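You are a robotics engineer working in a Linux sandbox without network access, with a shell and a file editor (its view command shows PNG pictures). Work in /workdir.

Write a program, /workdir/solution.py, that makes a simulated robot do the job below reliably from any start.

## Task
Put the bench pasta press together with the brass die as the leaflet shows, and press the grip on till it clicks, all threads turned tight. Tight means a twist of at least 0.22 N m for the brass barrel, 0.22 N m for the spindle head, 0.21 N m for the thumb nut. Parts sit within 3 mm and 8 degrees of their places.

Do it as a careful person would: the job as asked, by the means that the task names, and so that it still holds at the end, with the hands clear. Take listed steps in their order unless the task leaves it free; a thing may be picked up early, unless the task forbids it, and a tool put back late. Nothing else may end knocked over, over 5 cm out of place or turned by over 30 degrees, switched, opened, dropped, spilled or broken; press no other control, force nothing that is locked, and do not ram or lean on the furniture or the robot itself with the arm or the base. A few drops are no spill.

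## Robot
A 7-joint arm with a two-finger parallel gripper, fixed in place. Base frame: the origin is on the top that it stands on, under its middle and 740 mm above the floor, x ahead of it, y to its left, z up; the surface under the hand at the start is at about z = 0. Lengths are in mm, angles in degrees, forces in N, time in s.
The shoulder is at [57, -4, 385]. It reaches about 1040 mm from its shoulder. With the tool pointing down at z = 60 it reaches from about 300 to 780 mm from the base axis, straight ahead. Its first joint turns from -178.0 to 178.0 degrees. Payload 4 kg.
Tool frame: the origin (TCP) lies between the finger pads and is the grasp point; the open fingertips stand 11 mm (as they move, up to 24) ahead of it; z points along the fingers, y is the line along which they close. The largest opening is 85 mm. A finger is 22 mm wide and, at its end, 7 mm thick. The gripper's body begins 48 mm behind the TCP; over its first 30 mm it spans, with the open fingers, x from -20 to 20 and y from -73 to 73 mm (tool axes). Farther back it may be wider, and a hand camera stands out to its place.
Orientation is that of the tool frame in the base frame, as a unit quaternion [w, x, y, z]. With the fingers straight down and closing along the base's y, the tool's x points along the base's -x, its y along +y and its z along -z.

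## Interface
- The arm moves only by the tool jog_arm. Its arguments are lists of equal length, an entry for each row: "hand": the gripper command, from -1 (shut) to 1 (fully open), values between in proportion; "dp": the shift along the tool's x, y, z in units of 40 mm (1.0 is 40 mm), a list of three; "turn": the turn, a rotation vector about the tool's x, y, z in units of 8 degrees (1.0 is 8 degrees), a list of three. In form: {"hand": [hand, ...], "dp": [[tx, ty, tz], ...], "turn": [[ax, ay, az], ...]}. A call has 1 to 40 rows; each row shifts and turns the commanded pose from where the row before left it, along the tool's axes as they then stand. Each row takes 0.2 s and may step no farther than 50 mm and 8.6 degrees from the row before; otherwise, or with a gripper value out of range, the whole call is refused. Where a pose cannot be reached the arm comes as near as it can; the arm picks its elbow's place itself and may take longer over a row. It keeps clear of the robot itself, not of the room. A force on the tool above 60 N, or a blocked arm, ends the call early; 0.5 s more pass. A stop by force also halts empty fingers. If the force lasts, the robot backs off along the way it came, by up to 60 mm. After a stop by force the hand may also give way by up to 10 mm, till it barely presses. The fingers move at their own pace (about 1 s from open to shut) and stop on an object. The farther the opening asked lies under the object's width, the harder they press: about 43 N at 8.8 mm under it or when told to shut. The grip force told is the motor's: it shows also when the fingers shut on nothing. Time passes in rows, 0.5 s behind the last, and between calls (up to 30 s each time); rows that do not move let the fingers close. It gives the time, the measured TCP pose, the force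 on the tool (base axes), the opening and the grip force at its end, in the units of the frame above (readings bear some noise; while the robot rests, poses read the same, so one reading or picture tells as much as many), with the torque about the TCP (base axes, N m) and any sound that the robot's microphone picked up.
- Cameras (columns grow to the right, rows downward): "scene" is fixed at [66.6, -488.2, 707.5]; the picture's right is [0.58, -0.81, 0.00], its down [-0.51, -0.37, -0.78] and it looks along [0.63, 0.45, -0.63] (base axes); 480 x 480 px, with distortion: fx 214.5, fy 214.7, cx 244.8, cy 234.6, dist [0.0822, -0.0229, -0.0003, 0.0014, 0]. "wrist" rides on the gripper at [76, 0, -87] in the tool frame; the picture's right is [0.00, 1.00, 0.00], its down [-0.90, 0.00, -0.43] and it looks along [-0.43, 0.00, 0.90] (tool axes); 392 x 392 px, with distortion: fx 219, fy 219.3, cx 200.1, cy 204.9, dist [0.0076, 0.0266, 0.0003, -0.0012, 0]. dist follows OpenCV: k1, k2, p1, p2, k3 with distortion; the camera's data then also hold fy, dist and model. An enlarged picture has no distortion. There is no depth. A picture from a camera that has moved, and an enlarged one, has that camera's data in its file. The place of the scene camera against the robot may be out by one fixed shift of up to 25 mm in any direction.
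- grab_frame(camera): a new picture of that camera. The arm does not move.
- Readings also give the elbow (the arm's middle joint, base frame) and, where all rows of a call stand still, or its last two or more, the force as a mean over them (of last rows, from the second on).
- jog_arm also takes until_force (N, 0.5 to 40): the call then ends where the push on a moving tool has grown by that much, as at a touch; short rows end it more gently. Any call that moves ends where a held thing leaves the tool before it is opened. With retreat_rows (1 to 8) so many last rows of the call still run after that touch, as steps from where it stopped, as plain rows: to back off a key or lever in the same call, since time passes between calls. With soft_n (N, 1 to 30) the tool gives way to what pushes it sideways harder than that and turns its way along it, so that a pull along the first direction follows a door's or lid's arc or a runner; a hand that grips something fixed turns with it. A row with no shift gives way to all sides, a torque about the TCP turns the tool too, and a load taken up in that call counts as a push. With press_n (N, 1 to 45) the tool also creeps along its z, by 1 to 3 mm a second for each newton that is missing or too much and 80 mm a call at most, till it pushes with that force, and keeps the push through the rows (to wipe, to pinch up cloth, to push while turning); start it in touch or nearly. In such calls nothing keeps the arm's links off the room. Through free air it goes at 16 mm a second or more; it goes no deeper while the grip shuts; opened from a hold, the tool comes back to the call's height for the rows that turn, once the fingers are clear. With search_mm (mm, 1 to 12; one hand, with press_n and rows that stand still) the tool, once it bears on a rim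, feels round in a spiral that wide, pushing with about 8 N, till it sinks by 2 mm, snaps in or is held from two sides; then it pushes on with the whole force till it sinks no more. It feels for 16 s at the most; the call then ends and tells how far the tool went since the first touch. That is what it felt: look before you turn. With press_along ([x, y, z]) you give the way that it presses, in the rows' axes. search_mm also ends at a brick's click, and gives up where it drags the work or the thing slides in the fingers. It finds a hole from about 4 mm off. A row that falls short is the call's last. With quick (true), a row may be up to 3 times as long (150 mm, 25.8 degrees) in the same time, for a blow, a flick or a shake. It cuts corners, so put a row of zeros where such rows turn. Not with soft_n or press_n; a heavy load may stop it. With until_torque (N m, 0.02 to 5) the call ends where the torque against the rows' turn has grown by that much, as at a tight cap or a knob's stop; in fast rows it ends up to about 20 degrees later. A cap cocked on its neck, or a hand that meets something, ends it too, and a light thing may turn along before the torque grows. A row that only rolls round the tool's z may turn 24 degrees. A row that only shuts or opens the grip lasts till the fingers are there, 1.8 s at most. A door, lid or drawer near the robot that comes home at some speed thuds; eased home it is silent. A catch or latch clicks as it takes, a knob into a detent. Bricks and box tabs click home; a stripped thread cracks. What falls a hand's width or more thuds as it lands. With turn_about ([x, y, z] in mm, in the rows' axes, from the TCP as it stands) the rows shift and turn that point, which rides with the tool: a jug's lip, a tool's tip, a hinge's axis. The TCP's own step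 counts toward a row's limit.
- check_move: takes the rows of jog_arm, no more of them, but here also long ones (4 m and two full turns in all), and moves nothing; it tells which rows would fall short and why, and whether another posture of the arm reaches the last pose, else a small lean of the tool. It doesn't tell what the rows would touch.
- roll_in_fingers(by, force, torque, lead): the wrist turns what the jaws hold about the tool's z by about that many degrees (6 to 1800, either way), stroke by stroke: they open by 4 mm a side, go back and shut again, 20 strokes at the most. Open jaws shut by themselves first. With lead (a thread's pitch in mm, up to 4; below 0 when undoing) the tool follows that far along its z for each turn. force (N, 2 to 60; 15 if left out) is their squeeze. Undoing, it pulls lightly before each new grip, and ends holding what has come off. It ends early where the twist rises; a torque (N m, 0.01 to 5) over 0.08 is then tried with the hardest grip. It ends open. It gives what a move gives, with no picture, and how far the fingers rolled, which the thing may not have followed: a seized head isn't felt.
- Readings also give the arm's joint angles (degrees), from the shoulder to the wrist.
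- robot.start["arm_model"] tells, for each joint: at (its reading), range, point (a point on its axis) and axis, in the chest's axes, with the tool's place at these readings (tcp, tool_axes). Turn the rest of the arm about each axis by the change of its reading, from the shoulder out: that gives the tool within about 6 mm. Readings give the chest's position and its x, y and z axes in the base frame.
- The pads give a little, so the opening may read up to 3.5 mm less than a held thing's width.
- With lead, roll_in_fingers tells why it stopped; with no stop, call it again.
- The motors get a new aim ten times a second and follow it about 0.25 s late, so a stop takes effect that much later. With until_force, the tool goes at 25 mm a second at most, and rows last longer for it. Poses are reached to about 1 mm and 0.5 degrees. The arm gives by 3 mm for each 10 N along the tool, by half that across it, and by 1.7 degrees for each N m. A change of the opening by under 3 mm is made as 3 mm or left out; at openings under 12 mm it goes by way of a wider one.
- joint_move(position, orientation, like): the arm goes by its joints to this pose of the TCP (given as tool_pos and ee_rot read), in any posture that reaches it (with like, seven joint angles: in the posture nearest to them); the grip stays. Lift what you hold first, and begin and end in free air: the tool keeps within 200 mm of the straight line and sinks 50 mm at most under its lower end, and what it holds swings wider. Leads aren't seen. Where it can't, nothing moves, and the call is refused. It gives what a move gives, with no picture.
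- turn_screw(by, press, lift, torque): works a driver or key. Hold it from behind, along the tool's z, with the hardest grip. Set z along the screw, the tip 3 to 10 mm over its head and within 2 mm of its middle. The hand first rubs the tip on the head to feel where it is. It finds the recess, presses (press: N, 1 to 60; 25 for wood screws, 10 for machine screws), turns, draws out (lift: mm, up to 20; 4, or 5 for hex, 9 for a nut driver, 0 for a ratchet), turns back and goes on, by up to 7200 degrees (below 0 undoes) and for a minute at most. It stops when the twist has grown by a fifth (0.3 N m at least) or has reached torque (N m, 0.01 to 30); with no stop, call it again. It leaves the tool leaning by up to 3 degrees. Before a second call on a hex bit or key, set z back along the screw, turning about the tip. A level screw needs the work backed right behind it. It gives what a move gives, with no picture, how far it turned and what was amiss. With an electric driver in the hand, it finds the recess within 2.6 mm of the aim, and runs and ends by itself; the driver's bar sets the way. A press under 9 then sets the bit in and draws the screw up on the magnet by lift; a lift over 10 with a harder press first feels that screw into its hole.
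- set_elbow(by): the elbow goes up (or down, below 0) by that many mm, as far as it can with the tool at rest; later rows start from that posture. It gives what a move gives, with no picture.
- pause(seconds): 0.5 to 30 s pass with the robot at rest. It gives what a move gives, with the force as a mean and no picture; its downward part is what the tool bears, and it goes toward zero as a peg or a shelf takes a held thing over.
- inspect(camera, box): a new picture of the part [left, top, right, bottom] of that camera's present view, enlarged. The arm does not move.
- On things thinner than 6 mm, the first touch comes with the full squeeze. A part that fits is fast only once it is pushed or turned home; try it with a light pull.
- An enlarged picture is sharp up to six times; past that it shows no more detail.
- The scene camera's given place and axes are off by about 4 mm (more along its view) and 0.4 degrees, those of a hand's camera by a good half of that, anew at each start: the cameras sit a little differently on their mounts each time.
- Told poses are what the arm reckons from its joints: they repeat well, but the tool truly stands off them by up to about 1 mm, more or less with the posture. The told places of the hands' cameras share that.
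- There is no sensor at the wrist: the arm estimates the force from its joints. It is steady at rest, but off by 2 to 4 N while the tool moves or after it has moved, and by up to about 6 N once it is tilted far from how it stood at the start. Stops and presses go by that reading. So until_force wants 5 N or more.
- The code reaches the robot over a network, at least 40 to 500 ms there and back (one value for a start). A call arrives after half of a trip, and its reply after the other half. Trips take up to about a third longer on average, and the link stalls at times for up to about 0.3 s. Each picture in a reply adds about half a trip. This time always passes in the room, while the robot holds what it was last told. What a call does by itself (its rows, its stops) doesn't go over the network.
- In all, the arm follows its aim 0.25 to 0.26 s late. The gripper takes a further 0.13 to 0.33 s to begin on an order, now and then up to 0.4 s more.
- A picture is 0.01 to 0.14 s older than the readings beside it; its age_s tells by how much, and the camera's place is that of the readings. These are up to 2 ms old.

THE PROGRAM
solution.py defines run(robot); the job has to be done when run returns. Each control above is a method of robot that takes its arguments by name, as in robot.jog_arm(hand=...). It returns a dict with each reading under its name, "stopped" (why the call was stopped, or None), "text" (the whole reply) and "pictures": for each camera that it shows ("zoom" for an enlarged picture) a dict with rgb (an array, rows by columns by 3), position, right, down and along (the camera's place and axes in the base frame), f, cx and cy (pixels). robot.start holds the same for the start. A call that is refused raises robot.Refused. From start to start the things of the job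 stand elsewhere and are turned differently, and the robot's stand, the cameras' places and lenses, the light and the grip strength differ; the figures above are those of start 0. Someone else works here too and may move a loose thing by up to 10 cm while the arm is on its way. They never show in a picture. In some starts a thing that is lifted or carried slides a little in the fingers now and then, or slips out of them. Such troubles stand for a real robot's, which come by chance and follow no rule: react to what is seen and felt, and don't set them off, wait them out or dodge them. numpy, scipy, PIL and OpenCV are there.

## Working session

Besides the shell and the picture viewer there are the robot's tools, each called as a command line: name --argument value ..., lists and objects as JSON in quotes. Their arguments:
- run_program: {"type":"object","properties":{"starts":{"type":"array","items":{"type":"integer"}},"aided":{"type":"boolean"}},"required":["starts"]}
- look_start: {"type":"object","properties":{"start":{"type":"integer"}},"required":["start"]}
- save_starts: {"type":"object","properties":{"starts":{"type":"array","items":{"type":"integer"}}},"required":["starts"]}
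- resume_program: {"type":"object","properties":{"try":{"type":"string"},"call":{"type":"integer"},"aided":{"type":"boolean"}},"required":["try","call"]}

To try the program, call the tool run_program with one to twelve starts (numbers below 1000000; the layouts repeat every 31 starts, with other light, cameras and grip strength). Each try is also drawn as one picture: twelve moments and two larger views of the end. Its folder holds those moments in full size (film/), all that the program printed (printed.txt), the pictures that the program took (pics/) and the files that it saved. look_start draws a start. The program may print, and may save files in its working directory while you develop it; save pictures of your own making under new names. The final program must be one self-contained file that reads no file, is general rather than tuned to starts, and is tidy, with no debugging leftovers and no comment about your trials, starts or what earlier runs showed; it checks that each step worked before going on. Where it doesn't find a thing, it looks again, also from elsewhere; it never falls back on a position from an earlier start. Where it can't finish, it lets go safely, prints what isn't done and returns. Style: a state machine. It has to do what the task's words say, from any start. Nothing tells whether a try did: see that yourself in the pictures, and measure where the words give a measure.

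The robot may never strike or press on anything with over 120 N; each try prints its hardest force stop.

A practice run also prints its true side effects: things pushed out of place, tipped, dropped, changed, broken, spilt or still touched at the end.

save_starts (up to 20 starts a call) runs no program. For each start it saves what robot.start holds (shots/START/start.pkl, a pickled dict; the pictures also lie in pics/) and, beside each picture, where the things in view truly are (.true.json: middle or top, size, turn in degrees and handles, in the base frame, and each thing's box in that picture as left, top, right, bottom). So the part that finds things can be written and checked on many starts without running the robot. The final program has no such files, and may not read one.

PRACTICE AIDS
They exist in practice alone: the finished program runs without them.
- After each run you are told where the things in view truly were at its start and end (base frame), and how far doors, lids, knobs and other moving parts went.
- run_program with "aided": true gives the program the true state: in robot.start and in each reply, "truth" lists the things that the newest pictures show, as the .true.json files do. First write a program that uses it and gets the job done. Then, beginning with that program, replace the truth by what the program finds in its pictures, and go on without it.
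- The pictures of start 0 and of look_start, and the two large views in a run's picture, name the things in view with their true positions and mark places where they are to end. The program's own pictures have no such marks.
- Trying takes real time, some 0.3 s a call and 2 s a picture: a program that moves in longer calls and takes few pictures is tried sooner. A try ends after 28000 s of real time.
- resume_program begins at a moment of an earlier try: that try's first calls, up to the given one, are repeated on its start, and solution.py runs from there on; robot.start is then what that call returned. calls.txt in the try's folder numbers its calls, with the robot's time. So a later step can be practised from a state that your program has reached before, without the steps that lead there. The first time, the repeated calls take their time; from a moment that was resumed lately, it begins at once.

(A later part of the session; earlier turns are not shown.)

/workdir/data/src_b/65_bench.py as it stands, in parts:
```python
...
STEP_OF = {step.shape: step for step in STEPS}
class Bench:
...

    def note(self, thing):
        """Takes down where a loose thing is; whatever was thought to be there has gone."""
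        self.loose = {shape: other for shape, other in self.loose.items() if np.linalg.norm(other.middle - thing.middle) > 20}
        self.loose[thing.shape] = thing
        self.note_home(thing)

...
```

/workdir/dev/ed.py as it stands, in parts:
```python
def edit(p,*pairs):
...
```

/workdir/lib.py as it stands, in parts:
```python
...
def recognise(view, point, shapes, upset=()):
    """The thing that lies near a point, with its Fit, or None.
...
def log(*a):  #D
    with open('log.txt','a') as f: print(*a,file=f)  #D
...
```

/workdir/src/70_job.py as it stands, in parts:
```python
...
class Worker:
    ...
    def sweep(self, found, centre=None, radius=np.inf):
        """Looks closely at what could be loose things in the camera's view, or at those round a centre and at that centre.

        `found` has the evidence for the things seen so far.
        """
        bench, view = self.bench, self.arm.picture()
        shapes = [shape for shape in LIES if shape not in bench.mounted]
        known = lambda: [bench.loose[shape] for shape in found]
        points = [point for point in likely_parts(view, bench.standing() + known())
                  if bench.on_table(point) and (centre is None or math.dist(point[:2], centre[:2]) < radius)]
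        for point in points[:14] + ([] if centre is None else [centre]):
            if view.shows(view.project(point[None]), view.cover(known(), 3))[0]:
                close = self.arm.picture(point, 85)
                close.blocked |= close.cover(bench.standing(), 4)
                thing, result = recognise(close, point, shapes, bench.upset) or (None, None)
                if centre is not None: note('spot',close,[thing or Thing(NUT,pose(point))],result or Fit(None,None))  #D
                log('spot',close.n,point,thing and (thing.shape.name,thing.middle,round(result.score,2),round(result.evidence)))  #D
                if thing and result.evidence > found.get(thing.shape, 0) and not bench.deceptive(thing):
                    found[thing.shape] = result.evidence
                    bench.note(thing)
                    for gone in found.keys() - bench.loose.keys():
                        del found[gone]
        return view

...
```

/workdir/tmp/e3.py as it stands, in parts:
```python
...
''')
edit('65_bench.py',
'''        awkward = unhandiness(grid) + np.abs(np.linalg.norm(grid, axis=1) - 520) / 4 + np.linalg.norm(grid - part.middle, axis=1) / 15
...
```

```bash
cd /workdir; sed -n 380,732p src/70_job.py
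```

```text
            self.sweep(found, below, 300)
        if shape not in found:
            for side in (0, 120, 240):
                q, _ = self.model.postures([pose(stand.place + Z * 470, stand.pose[:3, :3] @ turn(Z, side + 90 + off) @ DOWN)
                                            for off in (-15, 0, 15)])
                self.travel(q, self.model.effort(q, arm.joints))
                if LEAFLET not in bench.fixtures:
                    bench.fixtures[LEAFLET] = recognise_leaflet([arm.picture()], stand)
                    note('leaflet',SEEN[-1],[bench.fixtures[LEAFLET]],Fit(None,None),bench.fixtures[LEAFLET].middle)  #D
                self.seek_rest(self.sweep(found), carry(stand.pose, np.array(pieces)))
        return State.LOCATE if shape in found else State.SEARCH

    def search(self):
        """Looks for a lost part under the ring, then on each piece of the table that the camera has not yet had in plain view."""
        bench, shape = self.bench, self.step.shape
        bench.upset.add(shape)
        unseen, found = bench.table_marks(), {}
        spot, distance, slant = bench.stand.place, 260, 50
        for _ in range(16):
            with suppress(Setback):
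                self.look_at(Thing(shape, pose(spot * [1, 1, 0])), distance, slant)
            view = self.sweep(found, spot)
            if shape in found:
                return State.LOCATE
            mask = view.cover(bench.standing())
            plain = np.all([view.shows(view.project(unseen + 30 * way), mask) for way in (X, Y, -X, -Y)], axis=0)
            plain &= np.linalg.norm(unseen - view.eye, axis=1) < 650
            unseen = unseen[~plain & (np.linalg.norm(unseen - spot, axis=1) > 70)]
            log('unseen',len(unseen),carry(inverse(bench.stand.pose),spot))  #D
            if not len(unseen):
                break
            neighbours = np.sum(np.linalg.norm(unseen - unseen[:, None], axis=2) < 200, axis=1)
            spot = unseen[np.argmax(neighbours - np.linalg.norm(unseen - bench.stand.place, axis=1) / 25)]
            distance, slant = 380, 12 * (1 + self.detours % 3)
        bench.missed.clear()
        self.presume_mounted()
        raise Setback(f"the {shape.name} is nowhere on the table")

    def locate(self):
        """Measures the next part and its neighbours where they lie, from above and from one side."""
        bench, shape = self.bench, self.step.shape
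        part = bench.loose[shape]
        if part.middle[2] > 70:
            self.presume_mounted()
            return State.CHECK
        found, views, self.last_seen = {}, [], part.middle
        for slant in (10, 35, 50):
            if shape not in found:
                self.look_at(part, 290, slant, views)
                views.append(self.sweep(found, part.middle, 150))
        if shape not in found:
            bench.missed.append(part)
            bench.loose.pop(shape, None)
            raise Setback(f"the {shape.name} is no longer where it was")
        part = bench.loose[shape]
        if REST not in bench.fixtures or shape is CRANK:
            self.sight_rest(part.middle)
        views = [self.picture_of(part)]
        self.look_at(part, 200, 35, views)
        views.append(self.picture_of(part))
        part, result = refine(part, views, bench.hiders(shape, REST))
        for v in views: note('refine',v,[part],result,part.middle,round(angle_between(part.axis,Z)))  #D
        if result.score < 0.36:
            raise Setback(f"the {shape.name} doesn't show in the same place from both sides")
        bench.loose[shape] = part
        return State.TAKE

    def plan_transfer(self, part):
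        """How to take a part, and the state to follow: it is laid better first if it can't be mounted well as it lies."""
        bench, shape = self.bench, part.shape
        planner = Planner(self.model, bench.things(shape))
        seats = bench.seats(shape, self.step.rest) if shape in STEP_OF else []
        holds = [hold.doubted(self.failed_holds) for hold in holds_on(shape)]
        options = [(State.MOUNT, holds, goals, 6.5 + self.detours) for goals in seats[:None if self.detours > 3 else 1]]
        options += [(State.PARK, carrying_holds_on(shape), goals, np.inf) for goals in bench.parking(part)]
        options += [(State.MOUNT, holds, goals, np.inf) for goals in seats]
        for then, holds, goals, dearest in options:
            transfer = planner.transfer(part, holds, goals, self.arm.joints, self.failed_grasps)
            if transfer and transfer.cost < dearest:
                return transfer, then
        return None, State.NUDGE if shape in STEP_OF else State.GIVE_UP

    def take(self):
        """Takes the next part and lifts it clear."""
        arm, bench, shape = self.arm, self.bench, self.subject
        part = bench.loose[shape]
        if shape is not CRANK and abs(part.axis[2]) < 0.9:
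            part = Thing(shape, pose(part.place, axes_from(part.axis, Z)))
        transfer, then = self.plan_transfer(part)
        if transfer is None:
            return then
        hold, reach = transfer.hold, transfer.take
        log('plan',then.name,round(transfer.cost,1),'w',hold.width,'open',reach.opening,'lean',round(angle_between(reach.tool[:3,2],-Z)),'pitch',round(angle_between(hold.tool[:3,2],-Z)),hold.tool[:3,3],round(hold.cost,1),round(hold.sway,1))  #D
        arm.set_opening(reach.opening)
        if not self.go_near(reach.tool @ pose(-Z * STAND_OFF), reach.posture):
            self.failed_grasps.append(reach.tool)
            raise Setback(f"there is no free way to the {shape.name}")
        grasp = self.confirm_place(part) @ reach.tool
        arm.glide(grasp @ pose(-Z * STAND_OFF * 0.7))
        arm.glide(grasp, 25, until_force=10)
        self.held_width = hold.width
        if gap(arm.tool, grasp)[0] < 3.5:
            arm.set_opening(hold.width - 12)
        if not self.holding():
            self.failed_grasps.append(grasp)
            self.back_out(reach.opening)
            raise Setback(f"the fingers did not get hold of the {shape.name}")
        self.held = Thing(shape, inverse(hold.tool))
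        del bench.loose[shape]
        if self.clear_away(70, until_force=18) and self.holding():
            arm.glide(grasp, 25, until_force=10)
            self.failed_grasps.append(grasp)
            self.back_out(reach.opening)
            bench.loose[shape] = part
            raise Setback(f"the {shape.name} did not come away")
        self.measure_held()
        return then

    def confirm_place(self, part):
        """Looks at a part once more before the fingers go in; gives the small motion that it is off by."""
        view, hiders = self.picture_of(part), self.bench.hiders(part.shape, REST)
        result = fit([part], [view], pose(part.middle), [1.5, 1.5, 1, 0, 0, 2], 3, hiders)
        other, other_fit = recognise(view, part.middle, LIES.keys() & {part.shape}, self.bench.upset) or (part, result)
        note('confirm',view,[part.moved(result.motion)],result,carry(result.motion,part.middle)-part.middle,other.middle-part.middle,round(other_fit.score,2))  #D
        moved = math.dist(other.middle, part.middle) > 5 and other_fit.evidence > 1.2 * result.evidence
        if moved or result.score < 0.42 or math.dist(carry(result.motion, part.middle), part.middle) > 5:
            raise Setback(f"the {part.shape.name} has been moved")
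        return pose(-Z * result.motion[2, 3]) @ result.motion

    def nudge(self):
        """Pushes a part that can't be taken where it lies a little way into the open: at its foot, or else over low things."""
        arm, bench, shape = self.arm, self.bench, self.step.shape
        part = bench.loose[shape]
        planner = Planner(self.model, bench.things(shape))
        push = planner.push(part, arm.joints, 4) or planner.push(part, arm.joints, REST.height + 3)
        log('push',push and (round(push.cost,1),push.shift,round(angle_between(push.tool[:3,2],-Z))))  #D
        if push is None:
            raise Setback(f"the {shape.name} can't be reached")
        arm.set_opening(0)
        if not self.go_near(push.tool @ pose(-Z * STAND_OFF), push.posture):
            raise Setback(f"there is no free way to the {shape.name}")
        if not arm.glide(push.tool, 25, until_force=8):
            arm.glide(pose(push.shift) @ push.tool, 18, until_force=12)
        bench.loose[shape] = part.moved(pose((arm.tool - push.tool)[:3, 3] * [0.8, 0.8, 0]))
        bench.upset.add(shape)
        self.clear_away()
        arm.set_opening(WIDEST)
        return self.detour(State.LOCATE, f"the {shape.name} can't be reached")

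    def park(self):
        """Lays the held part on a free piece of the table; at worst just as it hangs in the fingers."""
        arm, bench, shape = self.arm, self.bench, self.held.shape
        low = max(carry(self.held.pose, shape.corners)[:, 2].max(), fingertip(self.held_width) + 5)
        spot = bench.free_spot(self.in_hand) + Z * low
        hanging = np.array([pose(spot, turn(Z, yaw) @ DOWN) @ self.held.pose for yaw in range(0, 360, 30)])
        reach = self.bring_over([*bench.parking(self.in_hand), hanging], 45)
        if reach is None:
            self.clear_away()
            raise Setback(f"the {shape.name} can't be set down as it is held")
        goal = reach.tool @ self.held.pose
        with suppress(Setback):
            self.measure_held()
        if self.holding() and not arm.glide(pose(Z * 12) @ goal @ self.hold.tool, 25, until_force=10):
            arm.glide(pose(-Z * 4.5) @ goal @ self.hold.tool, 12, until_force=6)
        if not self.holding():
            raise Setback(f"the {shape.name} has left the fingers")
        bench.loose[shape] = Thing(shape, pose(-Z * 2.5) @ goal)
        bench.upset.add(shape)
        self.back_out(reach.opening)
        return self.detour(self.next_task(), f"the {shape.name} can't be brought to its place")

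    def mount(self):
        """Sets the held part on the press; it is let go only when it has gone all the way on."""
        arm, bench, step = self.arm, self.bench, self.step
        rise = step.entry + HOVER - step.rest
        reach = self.bring_over(bench.seats(step.shape, step.rest), rise)
        if reach is None:
            self.failed_holds.append(self.hold)
            return State.PARK
        seat = reach.tool @ self.held.pose
        mouth = seat[:3, 3] + Z * (step.entry - step.rest)
        below = [bench.mounted[CRANK]] if step.shape is GRIP else bench.stack[-2:]
        for _ in range(3):
            view = arm.picture(mouth + Z * (HOVER / 2 + step.shape.height / 4), max(45, 1.3 * step.shape.radius))
            self.measure_held(view)
            goal = pose(self.sight_stack(view, mouth, below)) @ seat @ self.hold.tool
            far, wide = gap(arm.tool @ self.held.pose, pose(Z * rise) @ goal @ self.held.pose)
            log('off',round(far,1),round(wide,1))  #D
            if far < 3 and wide < 2.5:
                break
            arm.glide(pose(Z * rise) @ goal, 25, until_force=12)
        arm.heard = ""
        stopped = arm.glide(pose(Z * (rise - HOVER + 4)) @ goal, 25, until_force=10)
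        if not stopped:
            arm.glide(pose(-Z * (0 if step.slides_home else 3)) @ goal, 12, until_force=8)
        log('depth',self.in_hand.place[2]-step.rest)  #D
        if self.holding() and self.in_hand.place[2] > step.rest + 2.3:
            arm.jog(np.zeros((4, 6)), press_n=11, search_mm=3, press_along=(-arm.tool[2, :3]).tolist())
            log('depth after search',self.in_hand.place[2]-step.rest)  #D
            if step.slides_home and self.in_hand.place[2] < step.entry - 10:
                arm.glide(pose(Z * (step.rest - self.in_hand.place[2])) @ arm.aim, 25, until_force=8)
        self.measure_held()
        if self.in_hand.place[2] > step.rest + (10 if step.slides_home else 3.2):
            arm.glide(pose(Z * (step.entry + HOVER - self.in_hand.place[2])) @ arm.aim, 30)
            raise Setback(f"the {step.shape.name} did not go on")
        self.presume_mounted(seat)
        self.back_out(reach.opening)
        return State.CHECK

    def check(self):
        """Looks whether the top part of the press sits in its place."""
        bench, views = self.bench, []
        part = bench.stack[-1]
        shape, step = part.shape, STEP_OF[part.shape]
        for _ in range(3):
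            self.look_at(part, 170, 10 if shape is PISTON else 35, views)
            if shape is GRIP:
                self.sight_crank()
                part.pose[:2, 3] = bench.seats(GRIP, 0)[0][0][:2, 3]
            views.append(self.picture_of(part))
            seen, result = measure_mounted(part, views, bench.hiders(shape))
            off, lean = seen.place - part.place, angle_between(seen.axis, Z)
            note('check',views[-1],[seen],result,off,round(lean,1),round(wrap(bearing(seen.pose[:3,0])-bearing(part.pose[:3,0])),1))  #D
            shown = result.score > (0.35 if shape is PISTON else 0.5) and seen.place[2] > step.home - 3.5
            shown = shown and (shape is not PISTON or shows_white(seen, views[-1], bench.stack[:-1]))
            if shown and np.hypot(*off[:2]) < 3 and off[2] < 2.5 and lean < 11:
                if shape is HEAD and HEAD in self.secured:
                    self.sight_square([self.arm.picture(carry(part.pose, SQUARE.middle), 22)])
                if shape is CRANK:
                    part.pose[:3, :3] = seen.pose[:3, :3]
                if shape is NUT and NUT in self.secured:
                    self.sight_crank()
                if step.thread is None and shape is not GRIP:
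                    self.secured.add(shape)
                self.checked, self.last_seen = True, None
                self.failed_grasps, self.failed_holds = [], []
                return self.next_task()
        del bench.mounted[shape]
        self.secured.discard(shape)
        bench.note_fall(shape)
        if shown and result.score > 0.5:
            bench.loose[shape] = seen
        else:
            self.sight_perched(part)
        if shape in bench.loose:
            self.checked = True
            return self.detour(State.TAKE, f"the {shape.name} does not sit right")
        self.last_seen = part.middle
        raise Setback(f"the {shape.name} is not on the press")

    def sight_crank(self):
        """Measures which way the crank points; the nut holds it level, but it has some play on its square."""
        crank = self.bench.mounted[CRANK]
        crank.pose[:3, :3] = axes_from(Z, crank.pose[:3, 0])
        view = self.picture_of(crank)
        result = fit([crank], [view], crank.pose, [1, 1, 0.5, 0, 0, 6], 5, self.bench.hiders(CRANK))
        crank.pose[:3, :3] = result.motion[:3, :3] @ crank.pose[:3, :3]
        note('crank',view,[crank],result,round(wrap(bearing(crank.pose[:3,0])-bearing(self.bench.stand.pose[:3,0])),1))  #D

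    def fasten(self):
        """Screws the top part tight."""
        part = self.bench.stack[-1]
        self.checked = False
        if not self.screw(part):
            raise Setback(f"the {part.shape.name} did not come tight")
        part.pose[2, 3] = STEP_OF[part.shape].home
        self.secured.add(part.shape)
        return State.CHECK

    def press(self):
        """Presses the grip on with the shut fingers till it clicks, then makes sure that the threads are still tight."""
        arm, grip = self.arm, self.bench.mounted[GRIP]
        clicked = lambda: "snap" in arm.heard or "click" in arm.heard
        self.checked = False
        if not clicked():
            arm.set_opening(0)
            touch = grip.place + Z * (GRIP.height + fingertip(0))
            q, _ = self.model.postures([pose(touch + Z * 30, turn(Z, side) @ DOWN) for side in range(0, 360, 30)])
            self.travel(q, self.model.effort(q, arm.joints))
            above = pose(touch + self.sight_stack(self.picture_of(grip), grip.middle, [grip]) + Z * 8, arm.aim[:3, :3])
            arm.glide(above)
            if not arm.glide(pose(-Z * 18) @ above, 10, until_force=6):
                raise Setback("the fingers did not meet the grip")
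            for push in (12, 20, 28, 36, 45):
                if not clicked():
                    arm.jog(np.zeros((6, 6)), press_n=push)
            if not clicked():
                arm.glide(pose(-Z * 2.5) @ arm.aim, 5)
            arm.glide(pose(Z * 30) @ above, 40)
            if not clicked():
                raise Setback("the grip did not click")
        grip.pose[2, 3] = STEP_OF[GRIP].home
        if not self.screw(self.bench.mounted[NUT]):
            raise Setback("the threads did not come tight again")
        self.secured.add(GRIP)
        return State.CHECK

    def tidy(self):
        """Looks whether a falling part has knocked away the crank's rest or the spare die, which then has to go back."""
        bench = self.bench
        thing = bench.homes[self.subject]
        for distance in (380, 240):
            self.look_at(thing, distance, 25 + 10 * (self.detours % 3))
            thing = self.sight_bystander(thing)
            shift, yaw = bench.way_home(thing)
            log('tidy',thing.shape.name,shift,round(yaw))  #D
            if np.linalg.norm(shift) < 43 and abs(yaw) < 25:
                del bench.homes[thing.shape]
                return self.next_task()
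        return self.detour(State.TAKE, f"the {thing.shape.name} is out of place")

    def recover(self):
        """Finds out whether the hand still holds its part, and gets it clear of things."""
        arm = self.arm
        arm.call("pause", seconds=2)
        if self.held and not self.holding():
            part, self.held = self.in_hand, None
            self.bench.note_fall(part.shape)
            self.last_seen, self.checked = part.middle, False
            seat = self.bench.seats(part.shape, 0)[0][0]
            if part.shape in STEP_OF and math.dist(part.place[:2], seat[:2, 3]) < 50 and part.place[2] > 80:
                self.presume_mounted()
            arm.set_opening(self.held_width + 11)
        if self.router().tool_room(arm.tool[None])[0] < (8 if self.held else 20):
            self.clear_away()
        if self.held and self.held.shape in STEP_OF and self.detours % 3 and self.held_width > 10:
            return State.MOUNT
        if self.held:
            self.failed_holds.append(self.hold)
            return State.PARK
        return self.next_task()

    def finish(self):
        self.clear_away()
        print("The press is together: its threads are tight and the grip has clicked on.")
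        return State.DONE

    def give_up(self):
        """Lays down what the hand holds, gets clear, and tells what is not done."""
        trouble = self.trouble
        for lay_down in (self.park, self.park, self.lower):
            with suppress(*self.TROUBLES):
                if self.held and self.holding():
                    lay_down()
        with suppress(*self.TROUBLES):
            self.clear_away()
        missing = [step.shape.name for step in STEPS if step.shape not in self.secured]
        print(f"Not done: {', '.join(missing) or 'tidying up'}; {trouble}.")
        return State.DONE


def run(robot):
    Job(robot).run()
```

```bash
cd /workdir; cat src/35_find.py
```

```text
# ---------------------------------------------------------------- finding things on the table

def resting(shape, tilt=0.0, roll=0.0, lift=0.0):
    """A shape lying on the table with its middle over the origin, tipped towards x."""
    axes = turn(Y, tilt) @ turn(X, roll)
    middle = axes @ shape.middle
    return pose((-middle[0], -middle[1], lift - (shape.corners @ axes[2]).min()), axes)


def against_table(view):
    """Each pixel's colour as the logarithm of its ratio to the bare table round it."""
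    colour = np.log(cv2.GaussianBlur(view.rgb.astype(np.float32), (0, 0), 0.7) + 8)
    tint = colour - colour.mean(2, keepdims=True)
    wooden = (view.blocked == 0) & (tint[..., 0] > tint[..., 1]) & (tint[..., 1] > tint[..., 2])
    if wooden.sum() < 100:
        return np.zeros_like(colour)
    ratio = colour - np.median(colour[wooden], axis=0)
    shrink = max(1.0, view.focal / view.eye[2] * 8)
    for limit in (2.5, 1.5):
        bare = (unlikeness(ratio) < limit) & (view.blocked == 0)
        sums = np.dstack([colour, np.ones(bare.shape, np.float32)]) * bare[..., None]
        sums = cv2.resize(sums, None, fx=1 / shrink, fy=1 / shrink, interpolation=cv2.INTER_AREA)
        sums = cv2.GaussianBlur(sums, (0, 0), 3) + 0.05 * cv2.GaussianBlur(sums, (0, 0), 12) + 1e-3 * sums.mean((0, 1))
        ratio = colour - cv2.resize(sums[..., :3] / (sums[..., 3:] + 1e-9), bare.shape[::-1])
    return ratio


def unlikeness(ratio):
    """Over one where a colour is more than the table's grain or a shadow."""
    light = ratio.mean(-1)
    tint = np.linalg.norm(ratio - light[..., None], axis=-1)
    return np.hypot(tint / 0.07, light / np.where(light > 0, 0.16, 0.26))


# Ranges of brightness, of green over red and of blue over green, all against the table.
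COLOURS = {
    "red": [((-9, 9), (-9, -0.15), (0.05, 9))],
    "blue": [((-9, 9), (0.42, 9), (0.3, 9))],
    "brass": [((-9, 9), (-0.3, 0.3), (-9, -0.19)), ((0.7, 9), (0, 0.42), (-9, 0.3))],
    "white": [((0.4, 9), (0.06, 0.42), (0.02, 0.45))],
    "paper": [((0.25, 9), (0.03, 0.42), (0, 0.45))],
    "steel": [((-9, 9), (0.08, 0.42), (0.05, 0.45))],
    "black": [((-9, 0.3), (0.08, 0.42), (0.05, 0.45))],
    "beech": [((0.14, 0.75), (-0.15, 0.1), (-0.28, 0.02))],
    "walnut": [((-9, -0.1), (-0.2, 0.12), (-0.1, 0.2))]}


def colour_masks(view):
    """For each of the colours, the pixels that have it."""
    ratio = against_table(view)
    measures = ratio.mean(2), ratio[..., 1] - ratio[..., 0], ratio[..., 2] - ratio[..., 1]
    within = lambda box: np.all([(low < m) & (m < high) for m, (low, high) in zip(measures, box)], axis=0)
    return {name: np.any([within(box) for box in boxes], axis=0) & (view.blocked == 0) for name, boxes in COLOURS.items()}


def spots(view, strength, size, height, least):
    """The places on a level where a map has its blobs of about some size, the strongest first."""
    sigma = size * view.focal / (view.eye[2] - height) / 2
    smooth = cv2.GaussianBlur(strength.astype(np.float32), (0, 0), sigma)
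    blobs = smooth - 0.8 * cv2.GaussianBlur(smooth, (0, 0), 4 * sigma)
    window = np.ones((2 * math.ceil(1.5 * sigma) + 1,) * 2, np.uint8)
    rows, columns = np.nonzero((blobs >= cv2.dilate(blobs, window)) & (blobs > least))
    order = np.argsort(-blobs[rows, columns])
    return view.on_level(np.column_stack([columns, rows])[order], height)


class Scan:
    """A view made ready for trying many outlines at many places."""

    BINS = 12

    def __init__(self, view, point, grain):
        """`grain` is the size that a pixel is to have at the point, in mm."""
        factor = min(1.0, 1 / (grain * view.scale(point)))
        size = tuple(round(factor * n) for n in view.rgb.shape[1::-1])
        factor = size[0] / view.rgb.shape[1]
        shrink = lambda picture: cv2.resize(picture, size, interpolation=cv2.INTER_AREA)
        self.view = View(shrink(view.rgb), view.focal * factor, (view.centre + 0.5) * factor - 0.5, view.camera)
        self.grain = 1 / self.view.scale(point)
        self.margin = max(size)
        unseen = shrink(view.blocked.astype(np.float32)) > 0
        dx, dy = self.view.slopes(1.0)
        maps = []
        for nx, ny, _ in (heading(180 * k / self.BINS) for k in range(self.BINS)):
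            across, along = np.linalg.norm(dx * nx + dy * ny, axis=2), np.linalg.norm(dx * ny - dy * nx, axis=2)
            clear = np.maximum(across - 2 * along - 1.5, 0)
            maps.append(cv2.GaussianBlur(cv2.dilate(clear / (clear + 3), np.ones((3, 3))), (0, 0), 1.0))
        self.colours = {name: shrink(mask.astype(np.float32)) for name, mask in colour_masks(view).items()}
        maps += self.colours.values()
        maps = np.where(unseen, 0.3, maps).astype(np.float32)
        self.maps = np.pad(maps, [(0, 0)] + [(self.margin, self.margin)] * 2, constant_values=0.3)

    def _sums(self, layers, pixels, shifts):
        _, height, width = self.maps.shape
        cells = np.round(pixels).astype(int) + self.margin
        index = (layers * height + cells[:, 1]) * width + cells[:, 0]
        return self.maps.take(index[:, None] + shifts @ [1, width], mode="clip").mean(0)

    def likeness(self, thing, shifts):
        """How well a thing's edges and colour fit the picture at each of some shifts in pixels."""
        view = self.view
        points, tangents = outline([thing], view.eye, 4 * self.grain)
        pixels = view.project(points)
        along = view.project(points + 0.1 * tangents) - pixels
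        bins = np.round(np.arctan2(along[:, 0], -along[:, 1]) / np.pi * self.BINS).astype(int) % self.BINS
        inside = view.cover([thing])
        round_it = cv2.dilate(inside, np.ones((11, 11))) - cv2.dilate(inside, np.ones((5, 5)))
        if min(inside.sum(), round_it.sum()) < 20:
            return np.zeros(len(shifts))
        score = self._sums(bins, pixels, shifts)
        layer = self.BINS + list(COLOURS).index(thing.shape.colour)
        for mask, weight in ((inside, 0.5), (round_it, -0.3)):
            cells = np.argwhere(mask)[:, ::-1]
            score += weight * self._sums(layer, cells[::len(cells) // 60 + 1], shifts)
        return score

    def slide(self, thing, span):
        """Slides a thing over the table by up to `span`; gives how well it fits at the best place, and that thing."""
        steps = np.arange(-math.ceil(span / self.grain / 2), math.ceil(span / self.grain / 2) + 1) * 2
        shifts = np.stack(np.meshgrid(steps, steps), -1).reshape(-1, 2)
        score = self.likeness(thing, shifts)
        found = self.view.on_level(self.view.project(thing.middle) + shifts[np.argmax(score)], thing.middle[2])
        return float(score.max()), thing.moved(pose(found - thing.middle))

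    def area(self, colour, point, radius):
        """How many square mm near a point have a colour."""
        disc = np.zeros(self.view.blocked.shape, np.float32)
        cv2.circle(disc, self.view.project(point).astype(int).tolist(), int(radius / self.grain), 1, -1)
        return (disc * self.colours[colour]).sum() * self.grain ** 2

    def best(self, shape, rest, point, span, yaws, keep=2):
        """The best few ways, well apart in their turn, that a shape could rest near a point."""
        point = self.view.on_level(self.view.project(point), carry(rest, shape.middle)[2]) * [1, 1, 0]
        tried = [(*self.slide(Thing(shape, pose(point, turn(Z, yaw)) @ rest), span), yaw) for yaw in yaws]
        kept = []
        for score, thing, yaw in sorted(tried, key=lambda entry: -entry[0]):
            if len(kept) < keep and all(abs(wrap(yaw - other)) > 45 for _, _, other in kept):
                kept.append((score, thing, yaw))
        return [entry[:2] for entry in kept]


# The ways that each part can lie, as (tilt, roll, number of turns to try); the usual way comes first.
LIES = {
    DIE: [(0, 0, 1), (180, 0, 1), (97, 0, 24)],
    SPARE_DIE: [(0, 0, 1)],
    BARREL: [(96.9, 0, 36), (0, 0, 1), (180, 0, 1)],
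    PISTON: [(0, 0, 1), (90, 0, 24), (123, 0, 24)],
    HEAD: [(111.1, 0, 36), (0, 0, 1)],
    CRANK: [(0, 0, 36), (0, 90, 36), (0, -90, 36), (-10, 180, 36)],
    NUT: [(0, 0, 1), (180, 0, 1), (90, 0, 18), (45, 0, 18)],
    GRIP: [(86, 0, 24), (0, 0, 1), (180, 0, 1)]}


def settle(thing, views, reach, hiders=()):
    """Fits a thing that lies on the table; gives it at its measured pose, and the Fit.

    A crank with its pin up may also lie on its rest or lean on it, and either way round.
    """
    starts = [(thing, [5, 5, 0, 0, 0, 6], 0.0)]
    if thing.shape is CRANK and thing.axis[2] > 0.8:
        starts, pixel = [], views[0].project(thing.middle)
        for yaw in bearing(thing.pose[:3, 0]) + np.array([0, 180]):
            for tilt, lift, give in ((0, 0, 0), (0, 12, 0), (18, 0, 1), (-18, 0, 1)):
                lie = pose(axes=turn(Z, yaw)) @ resting(CRANK, tilt, 0, lift)
                point = views[0].on_level(pixel, carry(lie, CRANK.middle)[2]) * [1, 1, 0]
                starts.append((Thing(CRANK, pose(point) @ lie), [5, 5, give, 2 * give, 2 * give, 6], 0.03 * give + lift / 1000))
    tries = []
    for start, slack, doubt in starts:
        result = fit([start], views, pose(start.middle), slack, reach, hiders)
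        tries.append((result.score - doubt, start.moved(result.motion), result))
    return max(tries, key=lambda entry: entry[0])[1:]


def right_way_up(thing, views, hiders):
    """A thing as it is, or a crank turned over if its pin speaks for that; its plate looks the same from both faces."""
    def evidence(crank):
        pin = Thing(PIN, crank.pose)
        result = fit([pin], views, pose(pin.middle), [0.7, 0.7, 0.5, 0, 0, 0], 0.7, [crank, *hiders])
        return (result.score - 0.3) * result.length + 6 * min(crank.bottom + 4, 0)

    if thing.shape is not CRANK:
        return thing
    return max(thing, Thing(CRANK, thing.pose @ about(Z * 5, turn(X, 180))), key=evidence)


def refine(thing, views, hiders):
    """Fits a thing in views from several sides, where it may also lean on something; gives it, and the Fit."""
    shifts = (0, -7, 7) if thing.shape is CRANK else (0,)
    thing, result = max((settle(thing.moved(pose(thing.pose[:3, 0] * shift)), views, 4, hiders) for shift in shifts),
                        key=lambda entry: entry[1].score)
    starts = [thing]
    if thing.shape is CRANK:
        starts += [thing.moved(about(thing.middle, turn(heading(side), 12) @ turn(thing.axis, flip)))
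                   for side in range(0, 360, 90) for flip in (0, 180)]
    tries = [(fit([start], views, pose(start.middle), [4, 4, 4, 5, 5, 5], 5, hiders), start) for start in starts]
    free_fit, start = max(tries, key=lambda entry: entry[0].score)
    free = right_way_up(start.moved(free_fit.motion), views, hiders)
    alike = abs(free.middle[2] - thing.middle[2]) < 3 and angle_between(free.axis, thing.axis) < 4
    if free.axis @ thing.axis < 0 or (not alike and free_fit.score > result.score + 0.04):
        return free.moved(pose(Z * max(0, -free.bottom))), free_fit
    return thing, result


def recognise(view, point, shapes, upset=()):
    """The thing that lies near a point, with its Fit, or None.

    Shapes in `upset` may lie in any way, and in a shadow, where the pale ones show by their edges alone.
    """
    scan, guesses = Scan(view, point, 1.0), []
    for shape in shapes:
        if (shape in upset and shape.colour in ("white", "beech")) or scan.area(shape.colour, point, 45) > 3 * shape.radius:
            for tilt, roll, turns in LIES[shape][:None if shape in upset else 1]:
                guesses += scan.best(shape, resting(shape, tilt, roll), point, 36, np.arange(turns) * 360 / turns)
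    guesses = sorted((entry for entry in guesses if view.share_shown(entry[1]) > 0.3), key=lambda entry: -entry[0])
    found = []
    for likeness, guess in guesses[:5]:
        if likeness > max(0.35 if guess.shape in upset else 0.45, guesses[0][0] - 0.35):
            thing, result = settle(guess, [view], 3)
            if thing.shape in upset and result.score < 0.55:
                thing, result = refine(thing, [view], ())
            needed = 0.65 if thing.shape in (BARREL, HEAD) else 0.85
            if result.score + 0.35 * likeness > needed and view.share_shown(thing) > 0.35:
                found.append((thing, result))
    return max(found, key=lambda entry: entry[1].evidence, default=None)


def recognise_perched(shape, views, point, stack):
    """A part that lies on the press in any way with its middle near a point, or None; the edges of the press are left out."""
    for view in views:
        _, pixels, _ = view.trace(stack, 1 / view.scale(point))
        for pixel in np.round(pixels).astype(int).tolist():
            cv2.circle(view.blocked, pixel, round(1.2 * view.scale(point)), 1, -1)
    scans = [Scan(view, point, 1.3) for view in views]

    def best_near(things, span, step, keep):
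        offsets, tried = np.mgrid[(slice(-span, span + 1, step),) * 3].reshape(3, -1).T, []
        for thing in things:
            likeness = 0
            for scan in scans:
                shifts = np.round((scan.view.project(thing.middle + offsets) - scan.view.project(thing.middle)) / 2).astype(int)
                _, first, back = np.unique(shifts @ [1, 10000], return_index=True, return_inverse=True)
                likeness = likeness + scan.likeness(thing, 2 * shifts[first])[back] / len(scans)
            tried.append((likeness.max(), thing.moved(pose(offsets[np.argmax(likeness)]))))
        return sorted(tried, key=lambda entry: -entry[0])[:keep]

    turns = [turn(Z, side) @ turn(Y, tilt) @ turn(Z, spin)
             for tilt in np.arange(0, 181, 22.5) for side in np.linspace(0, 360, 1 + round(15 * heading(tilt)[1]), endpoint=False)
             for spin in range(0, 360 if shape is CRANK else 1, 20)]
    guesses = best_near([Thing(shape, pose(point - axes @ shape.middle, axes)) for axes in turns], 48, 4, 30)
    found = []
    for likeness, guess in best_near([guess for _, guess in guesses], 12, 2, 10):
        for reach in (6, 3):
            result = fit([guess], views, pose(guess.middle), [4, 4, 4, 8, 8, 8], reach, stack)
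            guess = guess.moved(result.motion)
        room = clearance(carry(guess.pose, shape.corners)[None], 0.0, stack)[0]
        log('perch',round(likeness,2),round(result.score,2),round(result.length),round(room,1),guess.middle-point,round(angle_between(guess.axis,Z)))  #D
        if result.score > 0.57 and -3 < room < 6:
            found.append((result.evidence, guess))
    return max(found, key=lambda entry: entry[0], default=(0, None))[1]


def recognise_rest(view, point, hiders):
    """The crank's rest if it is within 90 mm of a point, or None; it is too like the table to make a spot."""
    tries = [settle(guess, [view], 3, hiders)
             for _, guess in Scan(view, point, 1.3).best(REST, resting(REST), point, 90, range(0, 180, 10), 3)]
    rest, result = max(tries, key=lambda entry: entry[1].evidence)
    log('rest?', [(np.round(t.place[:2]).tolist(), round(r.score, 2), round(r.length)) for t, r in tries])  #D
    return rest if result.length > 230 and (result.score - 0.35) * result.length > 55 else None


def likely_parts(view, known):
    """The places in a view that could be parts other than the known ones."""
    colours = colour_masks(view)
    marks = np.any([colours[shape.colour] for shape in LIES], axis=0)
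    return spots(view, marks & (view.cover(known, 3) == 0), 26, 15, 0.08)


def likely_stands(view):
    """The places in a view that could be the red stand."""
    return spots(view, colour_masks(view)["red"], 70, 50, 0.08)[:3]


def recognise_stand(view, point):
    """The stand if it is near a point, or None."""
    scan = Scan(view, point, 2.2)
    (_, stand), = scan.best(STAND, resting(STAND), point, 50, range(0, 360, 10), 1)
    likeness, stand = scan.slide(stand, 10)
    result = fit([stand], [view], pose(stand.middle), [8, 8, 0, 0, 0, 8], 5)
    return stand.moved(result.motion) if likeness > 0.6 and result.score > 0.5 else None


def recognise_leaflet(views, stand):
    """The leaflet that is propped up behind the stand."""
    view = max(views, key=lambda view: view.camera[:3, 2] @ stand.pose[:3, 1])
    point = carry(stand.pose, 255 * Y + 133 * Z)
    scan, yaws = Scan(view, point, 4), bearing(stand.pose[:3, 0]) + np.arange(-28, 29, 4)
    for span in (170, 50):
        (_, leaflet), = scan.best(LEAFLET, resting(LEAFLET, 0, -LEAFLET_LEAN), point, span, yaws, 1)
        point = leaflet.middle
    return leaflet.moved(fit([leaflet], views, pose(point), [20, 20, 0, 0, 0, 5], 12, [stand]).motion)


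def measure_between_pads(part, view, pads, hiders):
    """Fits a held part, which may have slid or swivelled between the pads; gives it, and the Fit.

    The less of the part shows, the more it is trusted to be where it was.
    """
    def attempt(slide, swivel, give):
        start = part.moved(about(pads[:3, 3], turn(pads[:3, 1], swivel)) @ pose(part.axis * slide))
        slack = [give, min(give, 0.7), give, 1, min(2 * give, 4), min(give, 1.5)]
        result = fit([start], [view], pads, slack, max(give, 1), hiders)
        seen = start.moved(result.motion)
        far, wide = gap(pads, seen.pose @ inverse(part.pose) @ pads)
        shown = min(1.0, result.length / (8 * part.shape.radius))
        return (result.score - 0.4) * shown - 0.015 * far - 0.04 * math.log1p(wide / 4), seen, result

    tries = [attempt(0, swivel, give) for swivel, give in ((0, 0.3), (0, 2), (0, 5), (-12, 3), (12, 3))]
    for swivels in ((0, -14, 14, -28, 28), (-42, 42, -56, 56, -70, 70, -84, 84)):
        if max(tries, key=lambda entry: entry[0])[2].score < 0.55:
            tries += [attempt(slide, swivel, 4) for slide in (0, -9, 9, -18, 18) for swivel in swivels]
    measure_between_pads.tries=[round(t[2].score,2) for t in tries[:5]],len(tries)  #D
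    return max(tries, key=lambda entry: entry[0])[1:]


def shows_white(piston, view, hiders):
    """Whether a view has the piston's colour at its top, where an empty barrel would show brass."""
    circles = [heading(side) * r + Z * z for side in range(0, 360, 20) for r, z in ((5, 42), (15, 20))]
    points = carry(piston.pose, np.array(circles))
    pixels = view.project(points[in_sight(points, view.eye, hiders)])
    columns, rows = np.round(pixels[view.shows(pixels)]).astype(int).T
    _, green, blue = view.rgb[rows, columns].T + 8.0
    return np.sum(green < 1.5 * blue) > len(rows) / 2


def measure_mounted(part, views, hiders):
    """Fits a part on the press, where it may also sit high or askew; gives it, and the Fit."""
    starts = [(part, 1, 0.0)]
    if len(views) > 1:
        starts += [(part.moved(pose(Z * rise)), 4, 0.08) for rise in (8, 18, 32, 48)]
        starts += [(part.moved(pose(Z * 10) @ about(part.place, turn(heading(side), 14))), 4, 0.08) for side in range(0, 360, 90)]
    if part.shape is CRANK:
        starts.append((part.moved(about(part.place, turn(part.pose[:3, 1], 7))), 1, 0.0))
    tries = []
    for start, give, doubt in starts:
        result = fit([start], views, start.pose, [give, give, 2 + give, 2 * give, 2 * give, 3], 1.5 + give, hiders)
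        tries.append((result.score - doubt, start.moved(result.motion), result))
    _, seen, result = max(tries, key=lambda entry: entry[0])
    return right_way_up(seen, views, hiders), result
```

```bash
cd /workdir; cat src/00_head.py src/20_kit.py; grep -n "SETBACK\|refine\|confirm\|spot" data/b057/*40*/log.txt 2>/dev/null | tail -40; ls data/b057 runs | head -60
```

```text
"""Puts the bench pasta press together: die, barrel, piston, spindle head, crank, nut, grip.

Lengths are in mm and angles in degrees. A pose is a 4 x 4 matrix in the base frame.
"""
import math
from collections import Counter
from contextlib import suppress
from dataclasses import dataclass, replace
from enum import Enum, auto
from functools import cache

import cv2
import numpy as np
from scipy.spatial.transform import Rotation as Rot

X, Y, Z = np.eye(3)


# ---------------------------------------------------------------- poses

def unit(v):
    v = np.asarray(v, float)
    return v / np.maximum(np.linalg.norm(v, axis=-1, keepdims=True), 1e-9)


def wrap(angle, period=360):
    return (angle + period / 2) % period - period / 2


def turn(axis, angle):
    return Rot.from_rotvec(unit(axis) * math.radians(angle)).as_matrix()


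def heading(angle):
    return np.array([math.cos(math.radians(angle)), math.sin(math.radians(angle)), 0.0])


def bearing(v):
    return math.degrees(math.atan2(v[1], v[0]))


def angle_between(a, b):
    return math.degrees(math.acos(np.clip(unit(a) @ unit(b), -1, 1)))


def axes_from(z, x):
    """Axes with the given z, their x as near to the given one as can be."""
    z = unit(z)
    x = unit(x - z * (z @ x))
    return np.column_stack([x, np.cross(z, x), z])


def pose(place=(0, 0, 0), axes=None):
    T = np.eye(4)
    T[:3, 3] = place
    if axes is not None:
        T[:3, :3] = axes
    return T


def about(point, rotation):
    """The motion that turns the world about a point."""
    return pose(point - rotation @ point, rotation)


def inverse(T):
    return np.linalg.inv(T)


def carry(T, points):
    return points @ T[:3, :3].T + T[:3, 3]


def gap(A, B):
    """How far apart two poses are, in mm and in degrees."""
    swing = Rot.from_matrix(A[:3, :3].T @ B[:3, :3]).magnitude()
    return np.linalg.norm(A[:3, 3] - B[:3, 3]), math.degrees(swing)


def twist(x):
    """The pose for a shift x[:3] and a rotation vector x[3:] in degrees."""
    return pose(x[:3], Rot.from_rotvec(np.radians(x[3:])).as_matrix())


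def spread_over(length, spacing):
    """Evenly spaced fractions of a length."""
    count = max(1, round(length / spacing))
    return (np.arange(count) + 0.5) / count


# ---------------------------------------------------------------- the kit
# Each part's z points up as it is mounted, from its underside.

RING = Lathe([(22, 70), (42, 70), (42, 88), (30.2, 88), (30.2, 99), (29, 100), (23, 100), (22, 99)])
STAND = Shape(
    "stand", "red", RING,
    Block((-16.5, 63, 10), (16.5, 95, 85)), Block((-16, 36, 70), (16, 68, 85)), Block((-60, 40, 0), (60, 124, 10)))
DIE_PROFILE = [(0, 0), (19.6, 0), (21.7, 2.4), (21.7, 6), (26.5, 6), (26.5, 17), (25.5, 18), (0, 18)]
DIE = Shape("brass die", "brass", Lathe(DIE_PROFILE))
SPARE_DIE = Shape("blue die", "blue", Lathe(DIE_PROFILE))
BARREL = Shape("brass barrel", "brass", Lathe([
    (32.7, 0), (35.7, 0), (35.8, 26), (27.2, 26), (27.4, 96), (24.2, 96), (24.2, 22), (31, 22), (31, 1.6)], groove=(35.8, 22.2)))
PISTON = Shape("piston", "white", Lathe([
    (0, 0), (21.5, 0), (23.5, 2), (23.5, 19), (22.5, 20), (9, 20), (9, 41.2), (8.2, 42), (0, 42)]))
HEAD = Shape("spindle head", "brass", Lathe([
    (0, 12), (28.2, 12), (28.2, 1.6), (29.7, 0), (32.5, 0), (32.6, 15.6), (30.7, 17.6), (19.8, 17.6), (19.7, 37.7),
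    (7, 37.7), (7, 66.7), (10.9, 66.7), (10.9, 70.8), (3, 70.8), (3, 92.4), (2, 93.6), (0, 93.6)], groove=(32.6, 12.1)))
SQUARE = Shape("spindle's square", "steel", Block((-5.5, -5.5, 70.8), (5.5, 5.5, 78)))
CRANK_THROW = 88.0
PIN = Shape("crank's pin", "steel", Lathe([(0, 10), (4, 10), (4, 27), (3, 28), (0, 28)], x=CRANK_THROW))
CRANK = Shape(
    "crank arm", "steel",
    Block((-16, -12, 0), (100, 12, 10)), Block((-6.2, -6.2, -0.01), (6.2, 6.2, 10.01), hollow=True), *PIN.solids)
NUT = Shape("thumb nut", "black", Lathe([(3.4, 0), (6.9, 0), (6.9, 7), (13.8, 7), (13.8, 19), (3.4, 19)]))
GRIP = Shape("wooden grip", "beech", Lathe([
    (0, 20), (4.3, 20), (4.3, 1), (5.5, 0), (11, 0), (11.1, 20), (13.5, 36), (12.9, 47), (11.3, 50.5), (9, 52), (0, 52)],
    groove=(11.1, 19.9)))
REST = Shape(
    "crank rest", "walnut",
    Block((-34, -24, 0), (-22, 24, 12)), Block((22, -24, 0), (34, 24, 12)), Block((-24, -8, 0), (24, 8, 4)))
LEAFLET = Shape("leaflet", "paper", Block((-210, 0, 0), (210, 2, 305)))
LEAFLET_LEAN = 29
ROBOT_MOUNT = Shape(
    "robot's mount", "black",
    Block((-112, -135, 0), (112, 210, 102)), Block((-100, 130, 0), (-30, 200, 1100)), Block((10, -50, 0), (110, 50, 330)))
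WALLS = Shape("walls", "grey", Block((-900, 440, -100), (900, 900, 1500)), Block((-900, -900, -100), (-590, 900, 1500)))


763:spot 588 thumb nut score 0.0 len 0
764:spot 588 [476.1 141.9  15. ] None
766:refine 589 thumb nut score 0.73 len 349 [434.7 263.8   9.7] 1
767:refine 591 thumb nut score 0.73 len 349 [434.7 263.8   9.7] 1
774:confirm 595 thumb nut score 0.6 len 189 [ 1.2 -0.7 -6.4] [0. 0. 0.] 0.6
775:SETBACK the thumb nut has been moved
781:spot 600 thumb nut score 0.7 len 175
782:spot 600 [435.1 262.1  15. ] ('thumb nut', array([434.6, 262.9,   9.5]), 0.7, 52)
783:spot 601 thumb nut score 0.0 len 0
784:spot 601 [476.6 145.   15. ] None
786:refine 602 thumb nut score 0.75 len 351 [434.5 264.3   9.6] 1
787:refine 604 thumb nut score 0.75 len 351 [434.5 264.3   9.6] 1
794:confirm 608 thumb nut score 0.58 len 188 [ 1.1 -1.2 -6.2] [0. 0. 0.] 0.58
795:SETBACK the thumb nut has been moved
801:spot 613 thumb nut score 0.72 len 175
802:spot 613 [434.6 261.9  15. ] ('thumb nut', array([434.8, 262.6,   9.5]), 0.72, 56)
804:refine 614 thumb nut score 0.73 len 349 [434.7 264.    9.6] 1
805:refine 616 thumb nut score 0.73 len 349 [434.7 264.    9.6] 1
812:confirm 620 thumb nut score 0.63 len 189 [ 1.1 -0.7 -6.4] [0. 0. 0.] 0.63
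813:SETBACK the thumb nut has been moved
819:spot 625 thumb nut score 0.69 len 175
820:spot 625 [434.6 261.7  15. ] ('thumb nut', array([434.9, 263.1,   9.5]), 0.69, 51)
821:spot 626 thumb nut score 0.0 len 0
822:spot 626 [476.6 145.9  15. ] None
824:refine 627 thumb nut score 0.69 len 348 [434.9 264.    9.7] 2
825:refine 629 thumb nut score 0.69 len 348 [434.9 264.    9.7] 2
832:confirm 633 thumb nut score 0.59 len 189 [ 1.1 -0.8 -6.1] [0. 0. 0.] 0.59
833:SETBACK the thumb nut has been moved
839:spot 638 thumb nut score 0.71 len 175
840:spot 638 [435.7 261.8  15. ] ('thumb nut', array([434.9, 262.5,   9.5]), 0.71, 54)
842:refine 639 thumb nut score 0.7 len 348 [434.7 263.7   9.7] 1
843:refine 641 thumb nut score 0.7 len 348 [434.7 263.7   9.7] 1
850:confirm 645 thumb nut score 0.59 len 190 [ 1.  -0.5 -6.4] [0. 0. 0.] 0.59
851:SETBACK the thumb nut has been moved
857:spot 650 thumb nut score 0.68 len 175
858:spot 650 [435.2 261.4  15. ] ('thumb nut', array([434.9, 262.7,   9.5]), 0.68, 49)
860:refine 651 thumb nut score 0.7 len 348 [434.8 263.7   9.7] 1
861:refine 653 thumb nut score 0.7 len 348 [434.8 263.7   9.7] 1
868:confirm 657 thumb nut score 0.62 len 189 [ 1.1 -0.6 -6.1] [0. 0. 0.] 0.62
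869:SETBACK the thumb nut has been moved
data/b057:
057_start31
057_start33
057_start34
057_start36
057_start37
057_start39
057_start40
057_start42
057_start43
057_start46
057_start47
057_start49

runs:
003_start1
004_start1
005_start1
006_start1
007_start1
008_start1
009_start1
010_start1
011_start1
012_start1
013_start1
014_start0
014_start15
014_start18
014_start7
015_start1
015_start10
015_start11
015_start15
015_start2
015_start26
015_start3
015_start4
015_start5
015_start6
015_start8
015_start9
016_start15
017_start1
017_start10
017_start19
017_start2
017_start20
017_start26
017_start3
017_start4
017_start5
017_start6
017_start8
017_start9
018_start1
019_start1
020_start1
021_start1
022_start1
```

```bash
cd /workdir; cat dev/ed.py; cat > tmp/e1.py <<'EOF'
import sys; sys.path.insert(0,'dev')
from ed import edit
edit('65_bench.py', '''    def note(self, thing):
''', '''    def knocked(self, thing):
        """Whether a part that was taken to be undisturbed has changed its place since another one fell."""
        before = self.loose.get(thing.shape)
        moved = before is None or math.dist(before.middle, thing.middle) > 4
        return self.fallen and moved and thing.shape in STEP_OF.keys() - self.upset

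    def note(self, thing):
''')
edit('70_job.py', '''                thing, result = recognise(close, point, shapes, bench.upset) or (None, None)
''', '''                thing, result = recognise(close, point, shapes, bench.upset) or (None, None)
                if thing and bench.knocked(thing):
                    log('knocked',thing.shape.name,thing.middle)  #D
                    bench.upset.add(thing.shape)
                    thing, result = recognise(close, point, shapes, bench.upset) or (None, None)
''', '''        found, views, self.last_seen = {}, [], part.middle
''', '''        if self.detours > 2:
            bench.upset.add(shape)
        found, views, self.last_seen = {}, [], part.middle
''')
EOF
python tmp/e1.py; python -c "import scipy; print(scipy.__version__)"; python - <<'EOF'
from scipy.spatial.transform import Rotation as Rot
print(Rot.as_euler.__doc__[:200])
import inspect
try: print(inspect.signature(Rot.as_euler))
except Exception as e: print(e)
EOF
sed -n 1,58p src/40_kin.py
```

```text
def edit(p,*pairs):
    p='/workdir/src/'+p; s=open(p).read()
    for a,b in zip(pairs[::2],pairs[1::2]):
        if isinstance(a,tuple):
            i=s.index(a[0]); j=s.index(a[1],i); s=s[:i]+b+s[j:]
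        else:
            assert s.count(a)==1,(s.count(a),a); s=s.replace(a,b)
    open(p,'w').write(s)
1.16.1
Rotation.as_euler(self, seq, degrees=False)

Represent as Euler angles.

Any orientation can be expressed as a composition of 3 elementary
rotations. Once the axis sequence has been chosen, Euler angl
(self, seq, degrees=False)
# ---------------------------------------------------------------- the arm as a model

POST_BEARING = 126.0


class Kinematics:
    """The arm's forward and inverse kinematics, for many postures at once; its first joint ends at the post of its mount."""

    def __init__(self, start):
        model = start["arm_model"]
        chest = np.array(start["chest position"])
        self.home = np.array(model["at"])
        self.low, self.high = np.array(model["range"]).T
        self.high[0] = POST_BEARING
        self.points = np.array(model["point"]) + chest
        self.axes = np.array([unit(a) for a in model["axis"]])
        self.tcp = np.array(model["tcp"]) + chest
        self.tool = Rot.from_matrix(np.array(model["tool_axes"]).T).as_matrix()
        _, tool, joints, _ = self.forward(np.zeros((1, 7)))
        self.upright_tool = tool[0]
        self.shoulder = np.append(joints[0, 0, :2], joints[0, 1, 2])
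        self.upper = joints[0, 3, 2] - joints[0, 1, 2]
        self.fore = joints[0, 5, 2] - joints[0, 3, 2]
        self.hand = np.linalg.norm(self.tcp - self.points[5])

    def forward(self, q):
        """Tool places, tool axes, joint places and joint axes for postures q."""
        turn = np.tile(np.eye(3), (len(q), 1, 1))
        shift = np.zeros((len(q), 3))
        joints, axes = [], []
        for point, axis, angle in zip(self.points, self.axes, np.radians(q - self.home).T):
            joints.append(turn @ point + shift)
            axes.append(turn @ axis)
            turn = turn @ Rot.from_rotvec(angle[:, None] * axis).as_matrix()
            shift = joints[-1] - turn @ point
        return turn @ self.tcp + shift, turn @ self.tool, np.stack(joints, 1), np.stack(axes, 1)

    def tools(self, q):
        T = np.tile(np.eye(4), (len(q), 1, 1))
        T[:, :3, 3], T[:, :3, :3] = self.forward(q)[:2]
        return T

    def polish(self, q, p, R, rounds=4):
        """The postures nearest to q that reach the poses, and which of them truly do."""
        for _ in range(rounds + 1):
            at, tool, joints, axes = self.forward(q)
            error = np.hstack([(p - at) / 300, Rot.from_matrix(R @ tool.transpose(0, 2, 1)).as_rotvec()])
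            J = np.concatenate([np.cross(axes, at[:, None] - joints) / 300, axes], 2)
            step = J @ np.linalg.solve(J.transpose(0, 2, 1) @ J + 1e-4 * np.eye(6), error[..., None])
            q = q + np.clip(np.degrees(step[..., 0]), -20, 20)
        return q, np.abs(error).max(1) < 2e-3

    def margin(self, q):
        return np.minimum(q - self.low, self.high - q)

    def strain(self, q):
        """How awkward postures are: joints near their ends, the elbow far out, the wrist or the arm straight."""
        tight = np.maximum(1 - self.margin(q) / 22, 0)
```

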